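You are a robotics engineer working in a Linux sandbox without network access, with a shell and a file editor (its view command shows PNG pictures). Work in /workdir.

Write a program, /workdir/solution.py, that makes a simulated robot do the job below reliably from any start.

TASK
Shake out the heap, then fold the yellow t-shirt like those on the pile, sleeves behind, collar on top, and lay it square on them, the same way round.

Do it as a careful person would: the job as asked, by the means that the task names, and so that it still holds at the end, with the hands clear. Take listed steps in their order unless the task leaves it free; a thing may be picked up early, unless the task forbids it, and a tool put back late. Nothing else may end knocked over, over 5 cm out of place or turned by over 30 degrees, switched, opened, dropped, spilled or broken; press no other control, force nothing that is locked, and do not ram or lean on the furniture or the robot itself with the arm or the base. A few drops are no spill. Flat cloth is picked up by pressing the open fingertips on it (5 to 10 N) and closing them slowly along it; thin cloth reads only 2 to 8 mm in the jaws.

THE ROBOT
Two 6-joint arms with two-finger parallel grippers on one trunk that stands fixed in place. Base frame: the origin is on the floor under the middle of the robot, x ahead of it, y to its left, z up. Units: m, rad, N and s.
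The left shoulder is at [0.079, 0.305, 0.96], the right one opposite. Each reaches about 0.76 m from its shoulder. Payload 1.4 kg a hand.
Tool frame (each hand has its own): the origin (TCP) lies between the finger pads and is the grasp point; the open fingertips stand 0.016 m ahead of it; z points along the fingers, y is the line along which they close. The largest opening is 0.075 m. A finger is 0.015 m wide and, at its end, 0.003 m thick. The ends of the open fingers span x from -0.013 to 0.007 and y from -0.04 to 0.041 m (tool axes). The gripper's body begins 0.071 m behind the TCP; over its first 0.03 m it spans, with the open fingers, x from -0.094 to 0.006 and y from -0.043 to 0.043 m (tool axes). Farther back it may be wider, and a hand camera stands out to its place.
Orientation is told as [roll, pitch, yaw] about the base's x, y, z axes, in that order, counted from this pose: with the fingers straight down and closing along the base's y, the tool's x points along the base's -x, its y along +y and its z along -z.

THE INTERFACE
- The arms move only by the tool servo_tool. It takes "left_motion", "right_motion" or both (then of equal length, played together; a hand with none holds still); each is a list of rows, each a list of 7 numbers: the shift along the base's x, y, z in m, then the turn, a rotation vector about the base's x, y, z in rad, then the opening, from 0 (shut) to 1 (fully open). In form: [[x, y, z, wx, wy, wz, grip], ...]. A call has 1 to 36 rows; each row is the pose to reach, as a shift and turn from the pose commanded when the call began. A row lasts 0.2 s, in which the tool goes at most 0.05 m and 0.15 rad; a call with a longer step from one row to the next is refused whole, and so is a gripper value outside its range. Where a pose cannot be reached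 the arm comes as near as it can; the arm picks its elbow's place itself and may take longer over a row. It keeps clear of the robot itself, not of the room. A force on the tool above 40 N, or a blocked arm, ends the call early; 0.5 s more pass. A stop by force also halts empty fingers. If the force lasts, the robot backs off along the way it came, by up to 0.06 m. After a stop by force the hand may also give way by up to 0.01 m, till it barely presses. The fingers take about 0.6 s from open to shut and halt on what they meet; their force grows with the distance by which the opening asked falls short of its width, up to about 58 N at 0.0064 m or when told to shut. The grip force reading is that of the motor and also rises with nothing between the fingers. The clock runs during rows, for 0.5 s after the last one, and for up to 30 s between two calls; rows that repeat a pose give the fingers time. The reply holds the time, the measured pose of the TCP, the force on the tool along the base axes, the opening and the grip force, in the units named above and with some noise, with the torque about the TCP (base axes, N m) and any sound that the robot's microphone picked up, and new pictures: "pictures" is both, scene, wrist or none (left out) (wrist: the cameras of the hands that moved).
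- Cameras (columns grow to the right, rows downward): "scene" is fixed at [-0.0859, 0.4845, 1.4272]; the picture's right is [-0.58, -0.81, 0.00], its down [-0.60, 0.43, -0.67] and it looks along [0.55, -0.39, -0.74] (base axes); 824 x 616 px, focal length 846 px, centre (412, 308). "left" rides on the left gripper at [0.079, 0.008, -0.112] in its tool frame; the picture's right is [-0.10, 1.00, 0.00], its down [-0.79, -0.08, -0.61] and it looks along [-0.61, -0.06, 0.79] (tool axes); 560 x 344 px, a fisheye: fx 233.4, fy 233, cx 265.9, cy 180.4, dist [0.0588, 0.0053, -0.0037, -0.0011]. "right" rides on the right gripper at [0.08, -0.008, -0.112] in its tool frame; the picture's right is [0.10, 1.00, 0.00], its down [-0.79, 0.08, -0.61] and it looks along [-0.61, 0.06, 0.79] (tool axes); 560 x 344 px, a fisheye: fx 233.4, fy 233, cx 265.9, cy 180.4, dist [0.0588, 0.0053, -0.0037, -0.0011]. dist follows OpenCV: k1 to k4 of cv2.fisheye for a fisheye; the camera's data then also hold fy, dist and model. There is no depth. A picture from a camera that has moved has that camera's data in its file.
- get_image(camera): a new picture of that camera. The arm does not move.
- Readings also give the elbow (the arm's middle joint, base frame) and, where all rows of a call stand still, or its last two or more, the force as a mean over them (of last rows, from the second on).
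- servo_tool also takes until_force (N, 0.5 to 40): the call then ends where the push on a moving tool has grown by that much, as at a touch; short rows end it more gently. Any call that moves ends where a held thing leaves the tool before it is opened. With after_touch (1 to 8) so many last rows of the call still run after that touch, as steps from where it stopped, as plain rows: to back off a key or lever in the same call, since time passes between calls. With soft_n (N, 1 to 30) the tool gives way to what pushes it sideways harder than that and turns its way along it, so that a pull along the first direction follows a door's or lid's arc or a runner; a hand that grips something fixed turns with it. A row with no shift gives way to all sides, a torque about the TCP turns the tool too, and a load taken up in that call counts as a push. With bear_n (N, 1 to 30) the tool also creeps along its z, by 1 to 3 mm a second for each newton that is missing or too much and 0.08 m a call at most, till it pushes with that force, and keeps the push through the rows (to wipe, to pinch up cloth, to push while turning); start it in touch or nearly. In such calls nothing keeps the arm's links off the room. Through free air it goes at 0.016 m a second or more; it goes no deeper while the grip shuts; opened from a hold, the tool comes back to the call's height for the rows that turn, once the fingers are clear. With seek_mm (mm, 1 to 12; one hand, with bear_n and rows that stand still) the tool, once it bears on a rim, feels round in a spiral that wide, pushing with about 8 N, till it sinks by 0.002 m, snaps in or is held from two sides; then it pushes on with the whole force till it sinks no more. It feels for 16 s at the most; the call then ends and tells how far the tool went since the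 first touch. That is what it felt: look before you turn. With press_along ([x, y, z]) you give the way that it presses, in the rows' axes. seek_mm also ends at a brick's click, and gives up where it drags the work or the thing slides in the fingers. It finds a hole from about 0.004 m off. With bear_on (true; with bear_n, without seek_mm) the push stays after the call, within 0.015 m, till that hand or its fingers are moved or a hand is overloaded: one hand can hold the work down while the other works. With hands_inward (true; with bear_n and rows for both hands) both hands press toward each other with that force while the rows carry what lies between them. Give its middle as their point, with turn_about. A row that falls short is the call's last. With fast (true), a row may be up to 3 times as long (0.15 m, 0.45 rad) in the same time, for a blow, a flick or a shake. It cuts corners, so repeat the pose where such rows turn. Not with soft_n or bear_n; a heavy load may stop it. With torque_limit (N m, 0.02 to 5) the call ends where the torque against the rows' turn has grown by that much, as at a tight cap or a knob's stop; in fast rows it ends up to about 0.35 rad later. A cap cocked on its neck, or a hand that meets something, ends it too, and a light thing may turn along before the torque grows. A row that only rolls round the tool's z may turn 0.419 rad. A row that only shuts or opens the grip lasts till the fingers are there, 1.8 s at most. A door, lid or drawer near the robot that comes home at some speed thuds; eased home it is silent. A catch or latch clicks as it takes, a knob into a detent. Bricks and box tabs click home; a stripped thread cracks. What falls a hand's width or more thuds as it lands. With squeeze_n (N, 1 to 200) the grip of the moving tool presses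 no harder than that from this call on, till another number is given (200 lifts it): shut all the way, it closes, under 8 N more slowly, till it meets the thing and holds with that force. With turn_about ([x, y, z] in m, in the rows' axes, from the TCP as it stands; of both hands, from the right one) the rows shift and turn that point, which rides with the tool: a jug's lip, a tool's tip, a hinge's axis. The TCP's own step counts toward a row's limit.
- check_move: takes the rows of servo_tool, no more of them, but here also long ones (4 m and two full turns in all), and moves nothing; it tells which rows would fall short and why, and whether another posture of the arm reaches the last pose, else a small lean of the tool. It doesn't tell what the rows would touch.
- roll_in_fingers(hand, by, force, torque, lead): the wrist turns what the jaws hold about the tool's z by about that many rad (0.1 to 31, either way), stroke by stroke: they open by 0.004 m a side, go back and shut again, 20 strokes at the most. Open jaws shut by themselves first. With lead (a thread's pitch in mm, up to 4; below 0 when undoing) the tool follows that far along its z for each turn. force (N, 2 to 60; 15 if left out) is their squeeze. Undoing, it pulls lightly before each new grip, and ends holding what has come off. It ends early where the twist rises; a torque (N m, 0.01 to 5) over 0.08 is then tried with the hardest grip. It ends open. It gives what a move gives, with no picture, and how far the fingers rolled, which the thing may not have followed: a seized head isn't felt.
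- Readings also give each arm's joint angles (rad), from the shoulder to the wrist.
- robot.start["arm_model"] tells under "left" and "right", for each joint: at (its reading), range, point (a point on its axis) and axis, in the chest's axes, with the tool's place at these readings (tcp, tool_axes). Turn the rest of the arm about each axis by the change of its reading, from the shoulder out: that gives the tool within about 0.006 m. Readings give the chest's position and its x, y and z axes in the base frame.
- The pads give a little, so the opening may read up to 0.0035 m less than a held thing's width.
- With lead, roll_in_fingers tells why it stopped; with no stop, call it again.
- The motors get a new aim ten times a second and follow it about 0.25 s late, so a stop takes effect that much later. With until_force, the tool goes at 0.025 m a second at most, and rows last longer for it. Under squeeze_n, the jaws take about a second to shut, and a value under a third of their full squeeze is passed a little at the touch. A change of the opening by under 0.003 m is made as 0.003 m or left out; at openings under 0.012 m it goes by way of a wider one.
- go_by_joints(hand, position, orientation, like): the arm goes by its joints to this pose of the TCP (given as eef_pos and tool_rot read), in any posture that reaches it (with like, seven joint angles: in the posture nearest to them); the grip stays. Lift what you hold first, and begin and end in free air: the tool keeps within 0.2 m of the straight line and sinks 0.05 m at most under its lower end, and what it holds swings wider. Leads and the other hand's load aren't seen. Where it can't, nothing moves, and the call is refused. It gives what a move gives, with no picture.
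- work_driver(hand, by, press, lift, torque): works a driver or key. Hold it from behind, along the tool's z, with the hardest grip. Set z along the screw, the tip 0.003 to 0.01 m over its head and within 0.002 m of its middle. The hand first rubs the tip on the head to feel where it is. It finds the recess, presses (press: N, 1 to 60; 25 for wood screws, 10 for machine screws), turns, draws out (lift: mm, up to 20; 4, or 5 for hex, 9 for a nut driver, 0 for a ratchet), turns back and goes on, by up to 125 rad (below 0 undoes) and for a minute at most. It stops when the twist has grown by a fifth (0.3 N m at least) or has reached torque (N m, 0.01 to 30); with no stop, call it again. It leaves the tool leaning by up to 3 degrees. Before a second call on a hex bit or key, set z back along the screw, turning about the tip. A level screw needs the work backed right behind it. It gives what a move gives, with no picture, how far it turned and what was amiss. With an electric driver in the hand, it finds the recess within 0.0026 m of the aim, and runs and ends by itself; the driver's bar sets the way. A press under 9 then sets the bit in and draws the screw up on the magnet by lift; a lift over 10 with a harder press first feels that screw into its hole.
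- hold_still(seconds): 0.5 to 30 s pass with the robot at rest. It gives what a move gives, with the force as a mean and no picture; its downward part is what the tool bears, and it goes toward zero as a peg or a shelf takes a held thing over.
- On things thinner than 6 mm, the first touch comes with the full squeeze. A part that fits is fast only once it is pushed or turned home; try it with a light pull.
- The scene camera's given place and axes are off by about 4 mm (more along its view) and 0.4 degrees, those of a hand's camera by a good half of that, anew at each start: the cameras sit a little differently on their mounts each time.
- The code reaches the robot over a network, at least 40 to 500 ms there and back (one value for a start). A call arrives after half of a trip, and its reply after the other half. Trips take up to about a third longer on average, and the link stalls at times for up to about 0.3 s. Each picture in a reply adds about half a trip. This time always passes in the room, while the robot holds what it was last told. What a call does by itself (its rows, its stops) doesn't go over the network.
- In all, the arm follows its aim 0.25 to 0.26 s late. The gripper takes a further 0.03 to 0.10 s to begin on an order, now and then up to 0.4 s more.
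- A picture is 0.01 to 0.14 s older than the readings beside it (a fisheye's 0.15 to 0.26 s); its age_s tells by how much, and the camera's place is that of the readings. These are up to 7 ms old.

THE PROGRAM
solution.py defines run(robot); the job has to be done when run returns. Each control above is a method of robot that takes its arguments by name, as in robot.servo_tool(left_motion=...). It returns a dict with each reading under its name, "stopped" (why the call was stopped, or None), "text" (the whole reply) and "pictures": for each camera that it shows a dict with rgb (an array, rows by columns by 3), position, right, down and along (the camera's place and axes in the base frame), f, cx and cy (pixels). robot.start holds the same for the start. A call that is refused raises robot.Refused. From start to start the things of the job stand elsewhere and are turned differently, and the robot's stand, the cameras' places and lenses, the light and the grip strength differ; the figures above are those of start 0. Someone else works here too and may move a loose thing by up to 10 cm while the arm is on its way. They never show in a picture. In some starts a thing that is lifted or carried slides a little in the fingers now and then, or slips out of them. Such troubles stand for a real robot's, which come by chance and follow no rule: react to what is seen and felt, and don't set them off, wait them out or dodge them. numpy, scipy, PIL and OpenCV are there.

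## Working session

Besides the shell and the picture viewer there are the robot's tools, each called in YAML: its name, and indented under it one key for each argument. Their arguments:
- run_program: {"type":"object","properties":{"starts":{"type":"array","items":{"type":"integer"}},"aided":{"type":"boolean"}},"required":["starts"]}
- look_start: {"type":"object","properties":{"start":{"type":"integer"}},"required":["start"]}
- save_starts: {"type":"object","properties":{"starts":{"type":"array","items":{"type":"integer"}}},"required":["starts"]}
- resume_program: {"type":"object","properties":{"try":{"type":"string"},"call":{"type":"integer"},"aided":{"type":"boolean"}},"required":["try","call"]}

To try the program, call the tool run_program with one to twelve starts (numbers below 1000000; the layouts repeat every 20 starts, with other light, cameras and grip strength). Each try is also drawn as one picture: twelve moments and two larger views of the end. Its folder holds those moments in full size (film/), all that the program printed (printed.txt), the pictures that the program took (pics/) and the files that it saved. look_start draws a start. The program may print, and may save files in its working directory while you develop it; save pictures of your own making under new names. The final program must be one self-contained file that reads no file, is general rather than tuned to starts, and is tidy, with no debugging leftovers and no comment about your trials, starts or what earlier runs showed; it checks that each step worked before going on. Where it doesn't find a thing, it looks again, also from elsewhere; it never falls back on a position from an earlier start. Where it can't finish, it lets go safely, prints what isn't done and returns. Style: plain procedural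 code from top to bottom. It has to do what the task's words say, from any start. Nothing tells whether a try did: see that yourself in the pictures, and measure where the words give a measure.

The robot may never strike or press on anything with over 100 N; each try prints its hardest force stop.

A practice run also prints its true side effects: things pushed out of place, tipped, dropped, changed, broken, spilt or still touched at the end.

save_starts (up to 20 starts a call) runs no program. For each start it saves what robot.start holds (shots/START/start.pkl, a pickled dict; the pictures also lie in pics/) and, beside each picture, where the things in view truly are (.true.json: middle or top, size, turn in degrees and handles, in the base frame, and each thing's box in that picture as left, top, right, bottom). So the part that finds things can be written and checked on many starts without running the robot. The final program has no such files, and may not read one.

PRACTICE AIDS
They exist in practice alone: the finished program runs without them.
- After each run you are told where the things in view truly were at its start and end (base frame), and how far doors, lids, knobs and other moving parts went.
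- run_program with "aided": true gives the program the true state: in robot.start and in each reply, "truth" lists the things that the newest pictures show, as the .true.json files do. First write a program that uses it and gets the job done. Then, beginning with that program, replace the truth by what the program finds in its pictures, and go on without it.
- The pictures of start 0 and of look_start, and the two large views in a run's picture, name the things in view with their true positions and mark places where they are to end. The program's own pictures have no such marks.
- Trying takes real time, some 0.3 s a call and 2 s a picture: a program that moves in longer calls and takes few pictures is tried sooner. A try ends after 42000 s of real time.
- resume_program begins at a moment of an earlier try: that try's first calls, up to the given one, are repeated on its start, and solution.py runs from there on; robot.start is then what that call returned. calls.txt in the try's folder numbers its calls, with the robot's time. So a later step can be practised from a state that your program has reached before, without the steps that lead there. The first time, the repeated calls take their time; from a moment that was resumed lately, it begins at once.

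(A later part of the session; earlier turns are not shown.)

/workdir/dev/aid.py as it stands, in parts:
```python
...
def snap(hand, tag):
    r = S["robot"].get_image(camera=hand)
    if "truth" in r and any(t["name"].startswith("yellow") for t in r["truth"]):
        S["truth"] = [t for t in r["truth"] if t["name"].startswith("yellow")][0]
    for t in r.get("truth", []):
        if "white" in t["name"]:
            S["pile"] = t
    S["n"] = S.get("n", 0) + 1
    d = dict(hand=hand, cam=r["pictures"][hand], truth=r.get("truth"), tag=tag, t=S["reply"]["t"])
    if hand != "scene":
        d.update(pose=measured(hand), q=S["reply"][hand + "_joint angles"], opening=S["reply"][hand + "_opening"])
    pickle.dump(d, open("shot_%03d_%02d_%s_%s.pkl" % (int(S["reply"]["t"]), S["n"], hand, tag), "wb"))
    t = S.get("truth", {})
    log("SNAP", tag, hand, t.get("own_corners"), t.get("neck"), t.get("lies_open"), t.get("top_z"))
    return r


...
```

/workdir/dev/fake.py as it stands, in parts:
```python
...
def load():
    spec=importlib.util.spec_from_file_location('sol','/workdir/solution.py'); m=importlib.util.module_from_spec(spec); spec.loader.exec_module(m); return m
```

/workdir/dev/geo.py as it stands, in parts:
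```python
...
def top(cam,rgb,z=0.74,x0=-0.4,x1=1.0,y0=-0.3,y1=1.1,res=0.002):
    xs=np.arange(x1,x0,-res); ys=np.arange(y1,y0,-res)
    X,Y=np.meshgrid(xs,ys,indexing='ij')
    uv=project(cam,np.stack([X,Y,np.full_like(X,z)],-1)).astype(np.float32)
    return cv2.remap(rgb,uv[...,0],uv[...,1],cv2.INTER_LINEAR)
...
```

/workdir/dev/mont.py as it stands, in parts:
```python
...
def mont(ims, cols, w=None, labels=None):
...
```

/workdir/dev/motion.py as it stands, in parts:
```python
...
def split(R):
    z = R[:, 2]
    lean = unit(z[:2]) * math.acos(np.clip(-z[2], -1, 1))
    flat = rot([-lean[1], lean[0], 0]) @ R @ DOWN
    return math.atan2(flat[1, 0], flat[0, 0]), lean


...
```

```bash
cd /workdir; ls runs/007_start10; cat runs/007_start10/log.txt | cut -c1-260; cat dev/geo.py dev/mont.py
```

```text
calls.txt
film
film.png
log.txt
pics
printed.txt
shot_004_01_left_cal.pkl
shot_010_02_left_cal.pkl
shot_013_03_left_cal.pkl
shot_017_04_left_cal.pkl
shot_023_05_left_heap.pkl
shot_029_06_left_hover.pkl
shot_039_07_left_shut.pkl
shot_050_08_right_strip.pkl
shot_054_09_right_hover.pkl
shot_059_10_right_shut.pkl
shot_065_11_left_hang.pkl
shot_065_12_right_hang.pkl
shot_076_13_left_first.pkl
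shot_081_14_right_hover.pkl
shot_081_15_left_hover.pkl
shot_091_16_right_shut.pkl
shot_091_17_left_shut.pkl
shot_098_18_left_hang.pkl
shot_098_19_right_hang.pkl
shot_110_20_left_second.pkl
shot_117_21_right_hover.pkl
shot_117_22_left_hover.pkl
shot_127_23_right_shut.pkl
shot_127_24_left_shut.pkl
shot_134_25_left_hang.pkl
shot_134_26_right_hang.pkl
shot_148_27_left_third.pkl
solution.py
variant 4 1 True
  t=1.8 (4.1s real) right to [ 0.33 -0.2   0.98] err [-0.001 -0.     0.001] [-0.004  0.007 -0.01 ] F [4.3, 2.0, 3.5] open 0.0 44.2   
  t=4.7 (5.6s real) left to [0.078 0.679 1.104] err [0.001 0.    0.   ] [-0.003 -0.005  0.001] F [-1.5, -3.3, -2.3] open 0.0 46.5   
SNAP cal left [[0.378, 0.322, 0.742], [0.368, 0.405, 0.742], [0.347, 0.444, 0.741], [0.355, 0.261, 0.741]] [0.234, 0.397, 0.749] 0.2 0.813
  t=10.2 (7.9s real) left to [0.448 0.364 1.224] err [-0.002  0.001  0.001] [-0.001 -0.003  0.008] F [-3.5, -1.0, -5.9] open 0.0 45.8   
SNAP cal left [[0.378, 0.322, 0.742], [0.368, 0.405, 0.742], [0.347, 0.444, 0.741], [0.355, 0.261, 0.741]] [0.234, 0.397, 0.749] 0.2 0.813
  t=13.7 (3.1s real) left to [0.323 0.298 1.212] err [0.002 0.    0.   ] [-0.006  0.001 -0.005] F [1.9, -1.6, 3.5] open 0.0 46.1   
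SNAP cal left [[0.378, 0.322, 0.742], [0.368, 0.405, 0.742], [0.347, 0.444, 0.741], [0.355, 0.261, 0.741]] [0.234, 0.397, 0.749] 0.2 0.813
  t=17.7 (5.5s real) left to [0.393 0.197 0.912] err [-0.001  0.     0.001] [ 0.004  0.002 -0.004] F [0.0, -0.5, 2.2] open 0.0 46.4   
SNAP cal left [[0.378, 0.322, 0.742], [0.368, 0.405, 0.742], [0.347, 0.444, 0.741], [0.355, 0.261, 0.741]] [0.234, 0.397, 0.749] 0.2 0.813
  t=20.0 (2.0s real) right to [ 0.33 -0.2   0.98] err [-0.001  0.     0.001] [-0.004  0.006 -0.006] F [1.5, -0.1, 0.2] open 0.0 43.7   
  t=23.9 (8.0s real) left to [0.407 0.204 1.251] err [0.001 0.003 0.   ] [ 0.005 -0.006 -0.   ] F [-2.5, -1.0, -6.1] open 0.0 47.0   
SNAP heap left [[0.378, 0.322, 0.742], [0.368, 0.405, 0.742], [0.347, 0.444, 0.741], [0.355, 0.261, 0.741]] [0.234, 0.397, 0.749] 0.2 0.813
PINCH 1 {'left': (array([0.344, 0.432]), -1.786154026492634)} {'left': (1.3554386270971601, array([0., 0.]))}
  t=28.1 (6.2s real) left to [0.344 0.429 0.886] err [ 0.001 -0.003  0.   ] [-0.003 -0.006  0.008] F [1.1, -0.2, 2.1] open 0.06 0.0   
  t=29.2 (13.0s real) left to [0.344 0.429 0.796] err [ 0.002 -0.004  0.001] [-0.003 -0.006  0.003] F [-0.5, 1.0, 2.0] open 0.06 0.1   
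SNAP hover left [[0.378, 0.322, 0.742], [0.368, 0.405, 0.742], [0.347, 0.444, 0.741], [0.355, 0.261, 0.741]] [0.234, 0.397, 0.749] 0.2 0.812
  t=30.6 (39.7s real) left to [0.344 0.429 0.759] err [ 0.002 -0.003  0.001] [-0.004 -0.004  0.005] F [-0.7, -0.6, 2.5] open 0.06 0.0   
  t=39.4 (313.5s real) left to [0.344 0.429 0.759] err [-0.004 -0.005 -0.001] [-0.013  0.017 -0.003] F [-4.0, -0.3, 8.3] open 0.0042 59.7   
SNAP shut left [[0.378, 0.322, 0.742], [0.368, 0.403, 0.742], [0.342, 0.44, 0.744], [0.355, 0.261, 0.741]] [0.235, 0.398, 0.748] 0.19 0.812
  t=43.4 (137.9s real) left to [0.47 0.02 1.25] err [ 0.002  0.003 -0.006] [-0.012 -0.006  0.006] F [-6.1, 2.8, -7.9] open 0.0042 59.9   
  t=44.8 (40.8s real) left to [0.47 0.02 1.25] err [ 0.003  0.002 -0.006] [-0.012 -0.006  0.008] F [-5.2, 2.2, -7.3] open 0.0042 59.9   
  t=48.7 (131.5s real) left to [0.45  0.55  0.775] err [ 0.004  0.002 -0.002] [ 0.014 -0.025 -0.008] F [-8.1, -6.9, 1.3] open 0.0038 60.0   
  t=50.9 (70.3s real) right to [0.417 0.037 0.956] err [0.001 0.002 0.003] [ 0.006 -0.001  0.003] F [-3.4, -4.1, 0.1] open 0.0 43.7   
SNAP strip right [[0.499, 0.086, 0.764], [0.433, 0.243, 0.771], [0.455, 0.568, 0.759], [0.538, 0.116, 0.745]] [0.454, 0.331, 0.779] 0.35 0.795
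PINCH 1 {'right': (array([0.497, 0.101]), 1.7126933813990604)} {'right': (1.712693381399062, array([-0.092,  0.643]))}
  t=53.4 (75.5s real) right to [0.499 0.089 0.887] err [-0.001 -0.002  0.001] [-0.005  0.005 -0.007] F [-7.3, -4.9, 0.6] open 0.0604 0.2   
  t=54.5 (35.4s real) right to [0.499 0.089 0.797] err [0.    0.002 0.003] [ 0.003 -0.003 -0.003] F [-0.5, -0.8, 3.1] open 0.0604 0.0   
SNAP hover right [[0.499, 0.086, 0.764], [0.433, 0.243, 0.771], [0.455, 0.568, 0.759], [0.538, 0.116, 0.745]] [0.454, 0.331, 0.779] 0.35 0.795
  t=55.8 (41.8s real) right to [0.499 0.089 0.76 ] err [0.001 0.002 0.003] [ 0.003 -0.003 -0.005] F [0.8, 0.8, 2.8] open 0.0604 0.1   
  t=59.3 (158.1s real) right to [0.499 0.089 0.76 ] err [-0.     0.006 -0.003] [-0.001  0.01  -0.007] F [-5.9, -7.5, 7.9] open 0.0023 60.2   
SNAP shut right [[0.502, 0.087, 0.762], [0.433, 0.243, 0.771], [0.455, 0.568, 0.759], [0.539, 0.117, 0.744]] [0.454, 0.331, 0.779] 0.35 0.795
  t=62.0 (80.1s real) left to [0.345 0.514 1.1  ] err [ 0.005  0.001 -0.004] [ 0.007 -0.012  0.011] F [-2.8, -3.0, -4.4] open 0.0038 59.8   
  t=62.0 (80.1s real) right to [0.315 0.086 1.1  ] err [ 0.001  0.002 -0.009] [-0.002  0.     0.019] F [3.6, 6.8, 5.9] open 0.0023 59.9   
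  t=62.9 (19.8s real) left to [0.346 0.522 1.1  ] err [ 0.004  0.001 -0.004] [ 0.008 -0.014  0.011] F [-3.6, -5.1, -6.4] open 0.0038 60.2   
  t=62.9 (19.8s real) right to [0.314 0.078 1.1  ] err [-0.001  0.002 -0.008] [-0.004  0.002  0.018] F [4.2, 8.8, 4.2] open 0.0023 59.8   
WIDTH 0.445 0.4448898964912555
  t=63.8 (16.6s real) left to [0.346 0.529 1.1  ] err [ 0.004  0.001 -0.003] [ 0.008 -0.014  0.011] F [-3.9, -4.5, -5.5] open 0.0038 59.6   
  t=63.8 (16.6s real) right to [0.314 0.071 1.1  ] err [-0.002  0.002 -0.009] [-0.004  0.     0.013] F [4.1, 8.4, 5.2] open 0.0023 60.4   
WIDTH 0.46 0.4599175360866336
  t=65.3 (36.3s real) left to [0.346 0.529 1.1  ] err [ 0.004  0.003 -0.007] [ 0.01  -0.016  0.007] F [-3.6, -4.3, -4.6] open 0.0038 59.8   
  t=65.3 (36.3s real) right to [0.314 0.071 1.1  ] err [-0.001  0.004 -0.008] [ 0.006 -0.006  0.013] F [-3.4, -5.3, -4.8] open 0.0023 60.1   
SNAP hang left [[0.308, 0.075, 1.095], [0.291, 0.241, 1.035], [0.352, 0.552, 1.089], [0.335, 0.209, 0.772]] [0.376, 0.446, 0.869] 0.2 1.107
SNAP hang right [[0.308, 0.075, 1.095], [0.291, 0.24, 1.036], [0.352, 0.552, 1.089], [0.328, 0.21, 0.772]] [0.379, 0.444, 0.87] 0.2 1.107
  t=68.4 (66.2s real) left to [0.616 0.489 0.768] err [ 0.     0.002 -0.006] [ 0.011 -0.     0.002] F [-7.0, -3.1, 1.2] open 0.0038 60.1   
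  t=68.4 (66.2s real) right to [0.584 0.031 0.768] err [-0.003  0.002 -0.007] [ 0.005 -0.003  0.008] F [-10.6, -7.7, 2.6] open 0.0023 59.6   
  t=70.3 (45.0s real) left to [0.616 0.489 0.868] err [ 0.004  0.002 -0.008] [ 0.008 -0.008  0.005] F [1.0, -0.1, -3.2] open 0.0452 0.1   
  t=70.3 (45.0s real) right to [0.584 0.031 0.868] err [ 0.     0.002 -0.01 ] [-0.011 -0.01   0.012] F [-7.3, -5.0, -1.2] open 0.0452 0.1   
  t=72.8 (8.8s real) right to [ 0.33 -0.2   0.98] err [ 0.001  0.004 -0.006] [-0.011 -0.01   0.01 ] F [4.1, 2.6, 1.8] open 0.0 45.8   
  t=76.1 (6.9s real) left to [0.407 0.204 1.251] err [ 0.007  0.003 -0.003] [ 0.015 -0.015  0.012] F [0.5, -1.1, -2.9] open 0.0 41.0   
SNAP first left [[0.588, 0.026, 0.758], [0.543, 0.2, 0.766], [0.644, 0.507, 0.741], [0.326, 0.208, 0.741]] [0.455, 0.434, 0.742] 0.58 0.778
PINCH 1 {'right': (array([0.34 , 0.214]), 0.41214679804958054), 'left': (array([0.637, 0.494]), -2.0822895292232766)} {'right': (0.4121467980495819, array([0.412, 0.18 ])), 'left': (1.0593031243665179, array([0.294, 0.523]))}
  t=80.8 (7.4s real) right to [0.331 0.21  0.887] err [-0.004  0.001 -0.007] [-0.011  0.002  0.018] F [3.6, 9.0, 0.6] open 0.06 0.2   
  t=80.8 (7.4s real) left to [0.631 0.484 0.887] err [0.006 0.003 0.002] [-0.001 -0.026 -0.006] F [4.6, 0.9, 1.7] open 0.0604 0.2   
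  t=81.9 (2.2s real) right to [0.331 0.21  0.797] err [-0.002  0.004 -0.005] [-0.005 -0.004  0.012] F [-2.8, -6.7, 0.9] open 0.06 0.0   
  t=81.9 (2.2s real) left to [0.631 0.484 0.797] err [ 0.004  0.004 -0.001] [ 0.004 -0.012 -0.011] F [-9.4, -2.3, 2.1] open 0.0604 0.1   
SNAP hover right [[0.588, 0.026, 0.758], [0.543, 0.2, 0.766], [0.644, 0.507, 0.741], [0.326, 0.208, 0.741]] [0.455, 0.434, 0.742] 0.58 0.778
SNAP hover left [[0.588, 0.026, 0.758], [0.543, 0.2, 0.766], [0.644, 0.507, 0.741], [0.326, 0.208, 0.741]] [0.455, 0.434, 0.742] 0.58 0.778
  t=83.5 (10.6s real) right to [0.331 0.21  0.76 ] err [-0.002  0.003  0.002] [-0.007 -0.003  0.01 ] F [-3.3, -8.0, 10.5] open 0.06 0.0   
  t=83.5 (10.6s real) left to [0.631 0.484 0.76 ] err [ 0.002  0.002 -0.003] [ 0.005 -0.01  -0.01 ] F [-10.7, -2.6, 2.3] open 0.0604 0.1   
  t=91.9 (148.1s real) right to [0.331 0.21  0.76 ] err [-0.     0.005  0.002] [ 0.002 -0.009  0.015] F [-4.3, -7.5, 8.9] open 0.003 60.3   
  t=91.9 (148.1s real) left to [0.631 0.484 0.76 ] err [ 0.001  0.015 -0.011] [ 0.034  0.018 -0.01 ] F [-12.7, -4.5, 8.2] open 0.0049 60.2   
SNAP shut right [[0.588, 0.026, 0.758], [0.543, 0.201, 0.766], [0.635, 0.512, 0.747], [0.326, 0.211, 0.746]] [0.453, 0.428, 0.742] 0.55 0.778
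SNAP shut left [[0.588, 0.026, 0.758], [0.543, 0.201, 0.766], [0.635, 0.512, 0.747], [0.326, 0.211, 0.746]] [0.453, 0.428, 0.742] 0.55 0.778
  t=95.6 (55.6s real) left to [0.305 0.504 1.14 ] err [ 0.005 -0.001 -0.007] [-0.006 -0.033  0.011] F [0.2, -0.8, -3.6] open 0.0046 59.9   
  t=95.6 (55.6s real) right to [0.275 0.096 1.14 ] err [-0.    -0.002 -0.007] [-0.01   0.002 -0.024] F [2.9, 9.1, 5.9] open 0.003 60.3   
  t=96.5 (13.9s real) left to [0.305 0.512 1.14 ] err [ 0.005 -0.003 -0.006] [-0.004 -0.036  0.011] F [-1.5, -4.1, -5.8] open 0.0046 60.0   
  t=96.5 (13.9s real) right to [0.275 0.088 1.14 ] err [-0.    -0.003 -0.007] [-0.013  0.002 -0.02 ] F [4.0, 8.6, 7.8] open 0.003 60.1   
WIDTH 0.425 0.4247981756081351
  t=97.4 (12.9s real) left to [0.306 0.519 1.14 ] err [ 0.006 -0.003 -0.006] [-0.006 -0.036  0.011] F [-1.5, -4.3, -5.6] open 0.0046 60.4   
  t=97.4 (12.9s real) right to [0.274 0.081 1.14 ] err [-0.    -0.001 -0.008] [-0.011  0.001 -0.02 ] F [2.2, 7.5, 5.6] open 0.003 59.7   
WIDTH 0.44 0.4382870862802143
  t=98.8 (22.5s real) left to [0.306 0.519 1.14 ] err [ 0.004 -0.003 -0.005] [-0.006 -0.035  0.012] F [-1.8, -3.6, -4.9] open 0.0046 59.9   
  t=98.8 (22.5s real) right to [0.274 0.081 1.14 ] err [ 0.003 -0.002 -0.006] [-0.001 -0.005 -0.021] F [-3.4, -5.4, -6.8] open 0.003 60.0   
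SNAP hang left [[0.309, 0.189, 0.818], [0.314, 0.497, 0.867], [0.309, 0.537, 1.129], [0.273, 0.079, 1.119]] [0.304, 0.317, 1.035] 0.17 1.159
SNAP hang right [[0.307, 0.188, 0.818], [0.316, 0.497, 0.867], [0.309, 0.537, 1.129], [0.273, 0.079, 1.119]] [0.304, 0.317, 1.035] 0.16 1.159
  t=102.4 (50.5s real) left to [0.616 0.479 0.768] err [ 0.008 -0.004 -0.005] [ 0.003 -0.041  0.016] F [-9.4, -4.1, 1.7] open 0.0046 60.3   
  t=102.4 (50.5s real) right to [0.584 0.041 0.768] err [ 0.002  0.    -0.004] [ 0.006 -0.002 -0.012] F [-12.1, -8.6, 2.0] open 0.003 60.2   
  t=104.3 (22.7s real) left to [0.616 0.479 0.868] err [ 0.007 -0.003 -0.009] [-0.002 -0.03   0.025] F [9.8, 4.6, -1.7] open 0.0448 0.0   
  t=104.3 (22.7s real) right to [0.584 0.041 0.868] err [-0.    -0.001 -0.011] [-0.009 -0.001 -0.01 ] F [-0.2, -1.4, -2.9] open 0.0448 0.0   
  t=106.8 (4.7s real) right to [ 0.33 -0.2   0.98] err [ 0.004 -0.002 -0.006] [-0.013 -0.003 -0.002] F [3.4, 0.7, 0.9] open 0.0 45.9   
  t=110.0 (5.3s real) left to [0.407 0.204 1.251] err [ 0.009 -0.003 -0.007] [-0.021 -0.035  0.025] F [-0.9, 1.3, -4.3] open 0.0 41.3   
SNAP second left [[0.342, 0.182, 0.742], [0.428, 0.479, 0.747], [0.628, 0.491, 0.748], [0.599, 0.031, 0.75]] [0.55, 0.282, 0.746] 0.67 0.775
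PINCH 1 {'right': (array([0.356, 0.188]), 0.44722572770354646), 'left': (array([0.437, 0.467]), -0.9555169788135458)} {'right': (0.4472257277035479, array([0.361, 0.173])), 'left': (-0.9555169788135445, array([ 0., -0.]))}
  t=116.5 (8.6s real) right to [0.347 0.185 0.887] err [-0.001 -0.005 -0.007] [-0.013  0.007 -0.002] F [1.2, 0.4, 1.2] open 0.06 0.0   
  t=116.5 (8.6s real) left to [0.435 0.469 0.886] err [ 0.008 -0.005 -0.005] [-0.022  0.03   0.033] F [-7.6, -3.2, -0.6] open 0.0597 0.0   
  t=117.8 (2.8s real) right to [0.347 0.185 0.797] err [-0.001 -0.003 -0.007] [-0.01   0.005 -0.003] F [-6.9, -11.5, 0.0] open 0.06 0.0   
  t=117.8 (2.8s real) left to [0.435 0.469 0.796] err [ 0.008 -0.003 -0.004] [-0.022  0.03   0.033] F [-0.2, 0.3, 2.3] open 0.0597 0.0   
SNAP hover right [[0.342, 0.182, 0.742], [0.428, 0.479, 0.747], [0.628, 0.491, 0.748], [0.599, 0.031, 0.75]] [0.55, 0.282, 0.746] 0.67 0.775
SNAP hover left [[0.342, 0.182, 0.742], [0.428, 0.479, 0.747], [0.628, 0.491, 0.748], [0.599, 0.031, 0.75]] [0.55, 0.282, 0.746] 0.67 0.775
  t=119.4 (5.6s real) right to [0.347 0.185 0.76 ] err [-0.001 -0.002  0.001] [-0.012  0.009 -0.003] F [2.2, 3.6, 13.1] open 0.0597 0.1   
  t=119.4 (5.6s real) left to [0.435 0.469 0.759] err [ 0.008 -0.004 -0.002] [-0.023  0.032  0.031] F [-3.9, -1.5, 3.9] open 0.0597 0.0   
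  t=127.7 (94.6s real) right to [0.347 0.185 0.76 ] err [-0.    -0.     0.001] [-0.005 -0.001 -0.002] F [-0.5, -0.7, 9.1] open 0.0015 60.5   
  t=127.7 (94.6s real) left to [0.435 0.469 0.759] err [ 0.    -0.006 -0.003] [-0.027  0.063  0.036] F [-2.7, -2.7, 7.5] open 0.0038 15.0   
SNAP shut right [[0.353, 0.183, 0.741], [0.427, 0.479, 0.754], [0.627, 0.494, 0.747], [0.596, 0.035, 0.75]] [0.548, 0.285, 0.746] 0.63 0.775
SNAP shut left [[0.353, 0.183, 0.741], [0.427, 0.479, 0.754], [0.627, 0.494, 0.747], [0.596, 0.035, 0.75]] [0.548, 0.285, 0.746] 0.63 0.775
  t=130.9 (35.9s real) left to [0.301 0.424 1.16 ] err [ 0.009  0.001 -0.006] [-0.002 -0.025 -0.011] F [-2.5, -1.0, -5.2] open 0.0038 13.3   
  t=130.9 (35.9s real) right to [0.199 0.196 1.16 ] err [-0.001 -0.003 -0.012] [-0.023  0.001 -0.003] F [3.2, 6.5, 5.3] open 0.0015 60.3   
  t=131.9 (12.3s real) left to [0.304 0.431 1.16 ] err [ 0.006  0.002 -0.006] [ 0.004 -0.019 -0.006] F [-1.9, -0.9, -4.8] open 0.0038 14.0   
  t=131.9 (12.3s real) right to [0.196 0.189 1.16 ] err [ 0.    -0.005 -0.012] [-0.021  0.001 -0.003] F [3.0, 9.2, 6.0] open 0.0015 59.9   
WIDTH 0.265 0.2733573485385019
  t=132.8 (10.4s real) left to [0.307 0.438 1.16 ] err [ 0.005  0.002 -0.006] [ 0.001 -0.016 -0.006] F [-2.5, -2.0, -3.3] open 0.0038 14.5   
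  t=132.8 (10.5s real) right to [0.193 0.182 1.16 ] err [ 0.    -0.004 -0.012] [-0.02   0.002 -0.002] F [3.3, 6.6, 6.1] open 0.0015 59.5   
WIDTH 0.28 0.2874904172316009
  t=134.3 (16.7s real) left to [0.307 0.438 1.16 ] err [ 0.005 -0.    -0.004] [ 0.005 -0.025 -0.013] F [-2.6, 0.5, -5.1] open 0.0038 13.9   
  t=134.3 (16.7s real) right to [0.193 0.182 1.16 ] err [-0.001 -0.004 -0.009] [-0.008 -0.004 -0.003] F [-2.7, -5.1, -5.4] open 0.0015 59.8   
SNAP hang left [[0.193, 0.191, 1.134], [0.302, 0.455, 1.161], [0.383, 0.417, 0.837], [0.189, 0.196, 0.795]] [0.295, 0.351, 0.753] 0.17 1.167
SNAP hang right [[0.193, 0.191, 1.134], [0.302, 0.455, 1.161], [0.37, 0.419, 0.836], [0.183, 0.195, 0.796]] [0.293, 0.352, 0.753] 0.17 1.167
  t=138.4 (44.4s real) left to [0.687 0.268 0.768] err [ 0.001  0.007 -0.009] [ 0.015 -0.003 -0.003] F [11.5, -0.6, -3.3] open 0.0038 13.7   
  t=138.4 (44.4s real) right to [0.573 0.012 0.768] err [ 0.002  0.001 -0.006] [ 0.01   0.008 -0.001] F [-11.8, -5.8, 1.9] open 0.0015 59.8   
  t=140.6 (26.5s real) left to [0.687 0.268 0.868] err [ 0.007  0.004 -0.004] [ 0.005 -0.037 -0.002] F [-2.4, 1.4, -0.7] open 0.0448 0.1   
  t=140.6 (26.5s real) right to [0.573 0.012 0.868] err [ 0.    -0.002 -0.009] [-0.002  0.01  -0.002] F [11.3, 6.7, -0.8] open 0.0448 0.0   
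  t=143.1 (9.8s real) right to [ 0.33 -0.2   0.98] err [ 0.    -0.001 -0.007] [-0.005 -0.003 -0.007] F [3.2, 2.8, 2.7] open 0.0 39.1   
  t=148.0 (7.2s real) left to [0.407 0.204 1.251] err [ 0.009  0.002 -0.004] [ 0.017  0.026 -0.005] F [3.7, 0.1, 5.1] open 0.0 46.0   
SNAP third left [[0.614, 0.008, 0.767], [0.774, 0.239, 0.762], [0.532, 0.384, 0.741], [0.294, 0.096, 0.75]] [0.353, 0.346, 0.742] 0.9 0.769
import numpy as np, cv2
def project(cam,P):
    d=np.asarray(P,float)-np.asarray(cam['position'])
    x,y,z=d@np.asarray(cam['right']),d@np.asarray(cam['down']),d@np.asarray(cam['along'])
    if cam.get('model')=='fisheye':
        r=np.hypot(x,y)+1e-9; th=np.arctan2(r,z); k=cam['dist']; t2=th*th
        td=th*(1+t2*(k[0]+t2*(k[1]+t2*(k[2]+t2*k[3]))))
        u=cam['cx']+cam['f']*td*x/r; v=cam['cy']+cam['fy']*td*y/r
        bad=th>1.25
    else:
        bad=z<0.01; z=np.maximum(z,0.01)
        u=cam['cx']+cam['f']*x/z; v=cam['cy']+cam['f']*y/z
    return np.stack([np.where(bad,-1e4,u),np.where(bad,-1e4,v)],-1)
def top(cam,rgb,z=0.74,x0=-0.4,x1=1.0,y0=-0.3,y1=1.1,res=0.002):
    xs=np.arange(x1,x0,-res); ys=np.arange(y1,y0,-res)
    X,Y=np.meshgrid(xs,ys,indexing='ij')
    uv=project(cam,np.stack([X,Y,np.full_like(X,z)],-1)).astype(np.float32)
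    return cv2.remap(rgb,uv[...,0],uv[...,1],cv2.INTER_LINEAR)
def grid(im,x1=1.0,y1=1.1,res=0.002,step=0.1):
    im=im.copy()
    for k in np.arange(-20,20)*step:
        r=int(round((x1-k)/res)); c=int(round((y1-k)/res))
        if 0<=r<im.shape[0]:
            im[r,::4]=255; cv2.putText(im,'%.1f'%k,(0,r),0,0.35,(0,0,255),1)
        if 0<=c<im.shape[1]:
            im[::4,c]=255; cv2.putText(im,'%.1f'%k,(c,10),0,0.35,(0,0,255),1)
    return im
import sys, cv2, numpy as np
def mont(ims, cols, w=None, labels=None):
    out=[]
    for i,im in enumerate(ims):
        if isinstance(im,str): im=cv2.imread(im)
        if w: im=cv2.resize(im,(w,int(im.shape[0]*w/im.shape[1])),interpolation=cv2.INTER_AREA if w<im.shape[1] else cv2.INTER_CUBIC)
        im=im.copy()
        if labels: cv2.putText(im,str(labels[i]),(4,16),0,0.5,(0,0,255),2)
        out.append(im)
    H=max(i.shape[0] for i in out); W=max(i.shape[1] for i in out)
    rows=(len(out)+cols-1)//cols
    M=np.zeros((rows*H,cols*W,3),np.uint8)
    for i,im in enumerate(out):
        M[i//cols*H:i//cols*H+im.shape[0], i%cols*W:i%cols*W+im.shape[1]]=im
    return M
if __name__=='__main__':
    o,cols,w=sys.argv[1],int(sys.argv[2]),int(sys.argv[3])
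    fs=sys.argv[4:]
    cv2.imwrite(o,mont(fs,cols,w,['/'.join(f.split('/')[-3:]).replace('pics/','').replace('.png','')[-26:] for f in fs]))
```

```bash
cd /workdir; cat > dev/tops.py <<'E'
import sys,glob,pickle,numpy as np,cv2
sys.path.insert(0,'/workdir/dev')
from geo import *; from mont import mont
def one(f,res=0.002,x0=0.1,x1=0.85,y0=-0.1,y1=0.7,marks=True):
    d=pickle.load(open(f,'rb')); cam=d['cam']
    im=top(cam,cam['rgb'],0.745,x0,x1,y0,y1,res)[...,::-1].copy()
    if marks:
      for t in d['truth'] or []:
        if t['name'].startswith('yellow'):
            for i,k in enumerate(t['own_corners']+[t['neck']]):
                c=(int((y1-k[1])/res),int((x1-k[0])/res)); cv2.circle(im,c,3,(0,0,255),-1); cv2.putText(im,'0123N'[i],(c[0]+4,c[1]),0,0.5,(255,0,0),2)
    return im
if __name__=='__main__':
    cols=int(sys.argv[1]); res=float(sys.argv[2]); fs=sys.argv[3:]
    cv2.imwrite('/workdir/view/a.png',mont([one(f,res) for f in fs],cols,None,[f.split('/')[-2][4:]+' '+f.split('_')[-1][:-4] for f in fs]))
E
python3 dev/tops.py 4 0.002 runs/007_start*/*first.pkl
```

```text
(no output)
```

View /workdir/view/a.png

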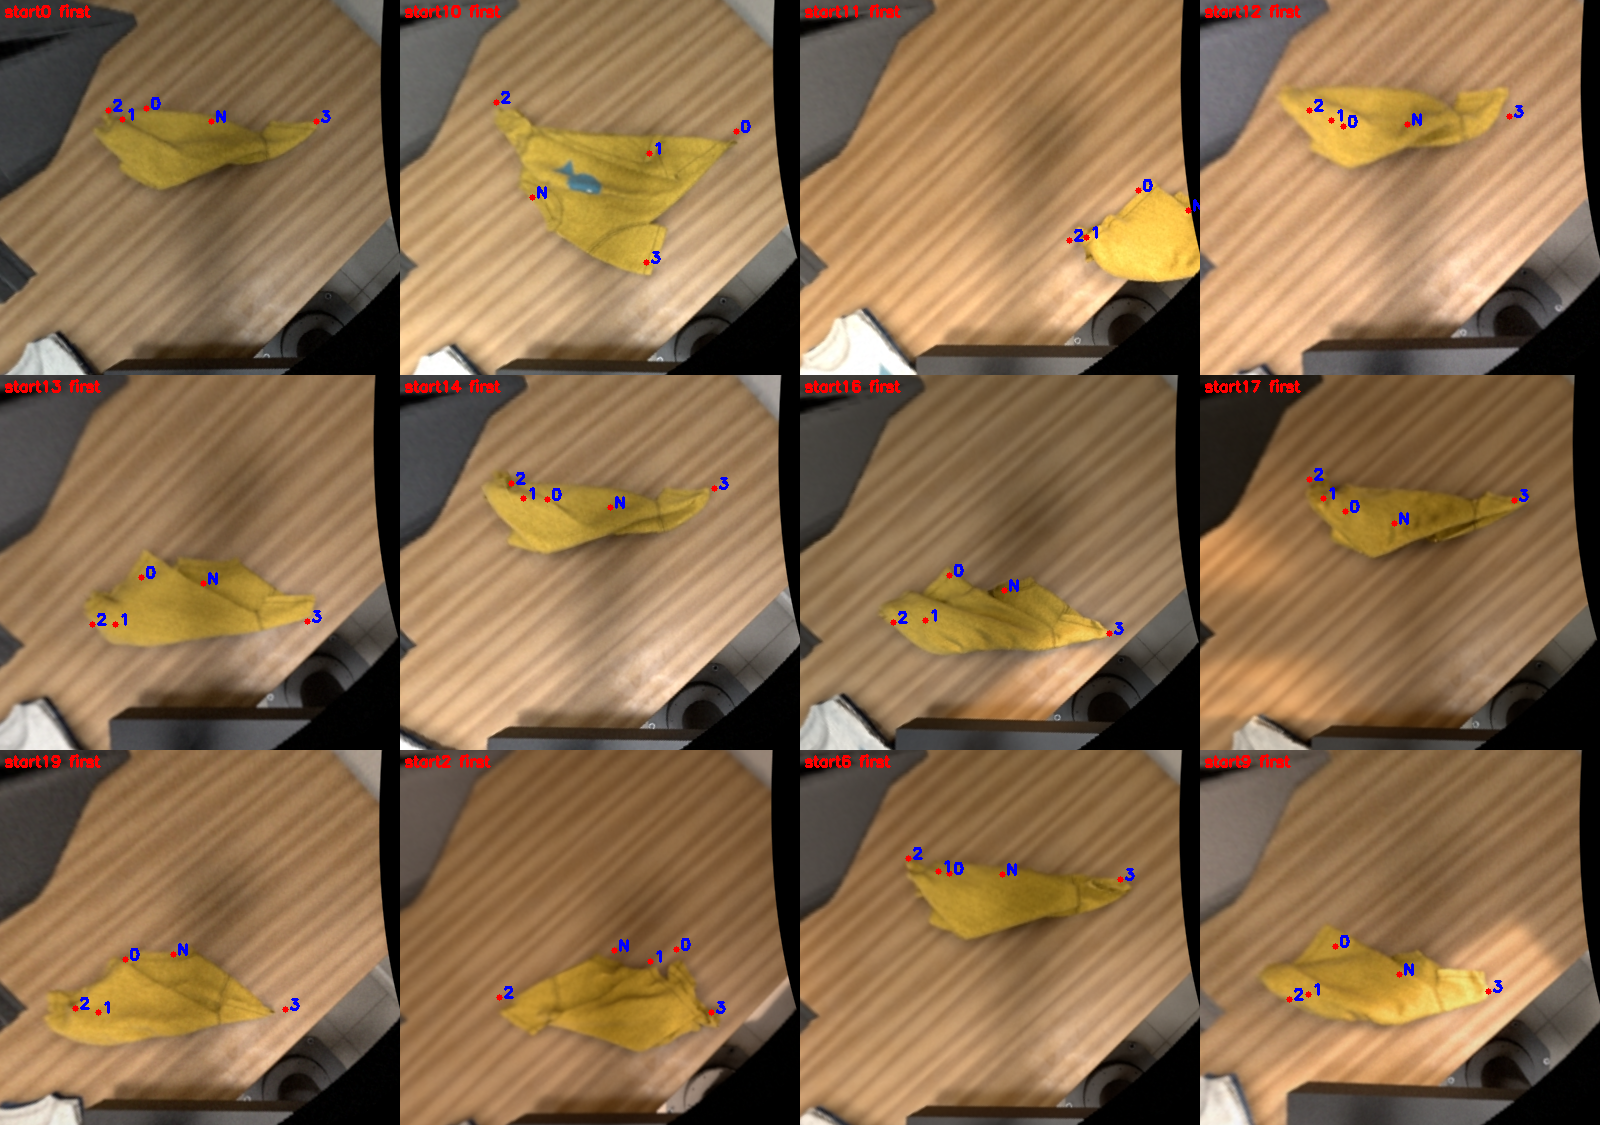

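```bash
cd /workdir; for s in 0 2 6 9 10 11 12 13 14 16 17 19; do echo "== $s $(grep variant runs/007_start$s/log.txt)"; grep -B1 "SNAP shut" runs/007_start$s/log.txt | grep -v "^--" | grep "t=" | sed 's/err.*F \[/F [/' | cut -c1-150; grep "SNAP strip" runs/007_start$s/log.txt | cut -c1-200; done
```

```text
== 0 variant 0 0 True
  t=33.5 (100.9s real) left to [0.386 0.389 0.753] F [3.1, 1.8, 11.2] open 0.0067 38.9   
  t=52.5 (38.6s real) right to [0.398 0.168 0.754] F [5.3, 4.6, 8.4] open 0.0026 57.7   
SNAP strip right [[0.539, 0.476, 0.742], [0.444, 0.523, 0.744], [0.453, 0.552, 0.765], [0.398, 0.163, 0.746]] [0.505, 0.371, 0.742] 0.34 0.808
== 2 variant 1 1 False
  t=36.5 (157.2s real) left to [0.331 0.433 0.759] F [-2.6, -0.6, 10.2] open 0.0042 54.9   
  t=57.3 (95.0s real) right to [0.438 0.172 0.76 ] F [-5.6, -6.2, 9.5] open 0.0061 22.7   
  t=92.5 (191.6s real) left to [0.412 0.208 0.759] F [-4.6, 1.5, 1.2] open 0.0 41.9   
SNAP strip right [[0.555, 0.21, 0.745], [0.507, 0.243, 0.747], [0.454, 0.563, 0.758], [0.438, 0.168, 0.741]] [0.53, 0.346, 0.742] 0.31 0.796
== 6 variant 2 2 True
  t=36.0 (380.8s real) left to [0.382 0.395 0.751] F [4.5, 1.7, 14.5] open 0.0067 20.0   
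  t=58.5 (260.3s real) right to [0.425 0.174 0.752] F [4.4, -0.6, 10.0] open 0.0016 13.0   
SNAP strip right [[0.478, 0.471, 0.742], [0.449, 0.502, 0.749], [0.457, 0.556, 0.763], [0.425, 0.171, 0.743]] [0.49, 0.371, 0.754] 0.32 0.816
== 9 variant 3 0 False
  t=33.8 (309.6s real) left to [0.295 0.432 0.753] F [-2.0, 1.5, 17.4] open 0.0081 25.0   
  t=54.4 (238.5s real) right to [0.52  0.176 0.753] F [-4.5, -3.1, 2.4] open 0.003 15.3   
SNAP strip right [[0.456, 0.469, 0.741], [0.458, 0.53, 0.747], [0.449, 0.563, 0.762], [0.532, 0.172, 0.749]] [0.526, 0.347, 0.742] 0.32 0.808
== 10 variant 4 1 True
  t=39.4 (313.5s real) left to [0.344 0.429 0.759] F [-4.0, -0.3, 8.3] open 0.0042 59.7   
  t=59.3 (158.1s real) right to [0.499 0.089 0.76 ] F [-5.9, -7.5, 7.9] open 0.0023 60.2   
  t=91.9 (148.1s real) left to [0.631 0.484 0.76 ] F [-12.7, -4.5, 8.2] open 0.0049 60.2   
  t=127.7 (94.6s real) left to [0.435 0.469 0.759] F [-2.7, -2.7, 7.5] open 0.0038 15.0   
SNAP strip right [[0.499, 0.086, 0.764], [0.433, 0.243, 0.771], [0.455, 0.568, 0.759], [0.538, 0.116, 0.745]] [0.454, 0.331, 0.779] 0.35 0.795
== 11 variant 5 2 False
  t=41.0 (461.8s real) left to [0.358 0.421 0.751] F [-1.1, -0.2, 15.4] open 0.0079 26.5   
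  t=66.9 (321.4s real) right to [0.474 0.15  0.752] F [0.3, 1.4, 3.0] open 0.003 53.9   
  t=95.0 (12.6s real) left to [0.373 0.114 0.751] F [-0.3, 0.4, 3.2] open 0.0601 0.1  ['row 1 (row 1: the arm would meet the other arm; short by 0.012
SNAP strip right [[0.545, 0.499, 0.742], [0.451, 0.531, 0.746], [0.46, 0.559, 0.763], [0.474, 0.148, 0.748]] [0.503, 0.337, 0.742] 0.35 0.811
== 12 variant 6 0 True
  t=42.1 (260.4s real) left to [0.391 0.37  0.753] F [1.9, 1.5, 9.3] open 0.0065 29.6   
  t=62.6 (48.7s real) right to [0.379 0.172 0.754] F [4.9, 4.2, 9.7] open 0.0022 52.9   
SNAP strip right [[0.513, 0.478, 0.742], [0.445, 0.509, 0.755], [0.46, 0.544, 0.758], [0.378, 0.166, 0.746]] [0.519, 0.336, 0.745] 0.35 0.815
== 13 variant 7 1 False
  t=43.6 (385.6s real) left to [0.384 0.391 0.759] F [3.1, 2.3, 8.9] open 0.0088 45.2   
  t=70.3 (293.8s real) right to [0.465 0.163 0.76 ] F [-0.7, -3.0, 7.1] open 0.0041 12.9  ['row 8 (row 8: the arm is stretched; short by 0.0 m and 0.0
SNAP strip right [[0.481, 0.43, 0.75], [0.449, 0.517, 0.753], [0.472, 0.548, 0.759], [0.467, 0.161, 0.747]] [0.455, 0.33, 0.758] 0.28 0.81
== 14 variant 8 2 True
  t=40.4 (390.8s real) left to [0.363 0.297 0.751] F [-1.4, 0.2, 15.2] open 0.007 24.9   
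  t=64.0 (302.0s real) right to [0.38  0.177 0.753] F [-6.9, -5.9, 8.9] open 0.004 6.3   
SNAP strip right [[0.529, 0.458, 0.742], [0.43, 0.537, 0.752], [0.463, 0.544, 0.761], [0.379, 0.171, 0.751]] [0.488, 0.364, 0.763] 0.36 0.809
== 16 variant 9 0 False
  t=37.1 (326.3s real) left to [0.294 0.431 0.753] F [1.1, 1.2, 11.6] open 0.0068 27.7   
  t=55.7 (93.8s real) right to [0.505 0.161 0.753] F [6.2, 6.3, 3.6] open 0.003 51.5   
SNAP strip right [[0.459, 0.477, 0.741], [0.468, 0.513, 0.744], [0.449, 0.559, 0.761], [0.511, 0.159, 0.748]] [0.496, 0.355, 0.742] 0.31 0.81
== 17 variant 10 1 True
  t=36.2 (185.5s real) left to [0.369 0.302 0.759] F [-3.6, -0.1, 8.3] open 0.0045 54.2   
  t=59.6 (230.0s real) right to [0.404 0.174 0.76 ] F [5.8, 3.0, 9.2] open 0.003 5.8   
SNAP strip right [[0.522, 0.473, 0.742], [0.44, 0.538, 0.746], [0.464, 0.545, 0.755], [0.404, 0.169, 0.746]] [0.482, 0.411, 0.742] 0.35 0.814
== 19 variant 11 2 False
  t=38.7 (379.5s real) left to [0.311 0.28  0.751] F [0.3, -1.5, 19.3] open 0.007 29.3   
  t=61.0 (303.6s real) right to [0.379 0.19  0.753] F [1.7, 2.6, 9.8] open 0.0038 13.3   
SNAP strip right [[0.478, 0.445, 0.783], [0.428, 0.552, 0.756], [0.461, 0.538, 0.759], [0.378, 0.185, 0.746]] [0.479, 0.378, 0.768] 0.33 0.814
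```

```bash
cd /workdir; python3 dev/tops.py 3 0.0015 runs/007_start*/*second.pkl runs/007_start*/*third.pkl
```

```text
(no output)
```

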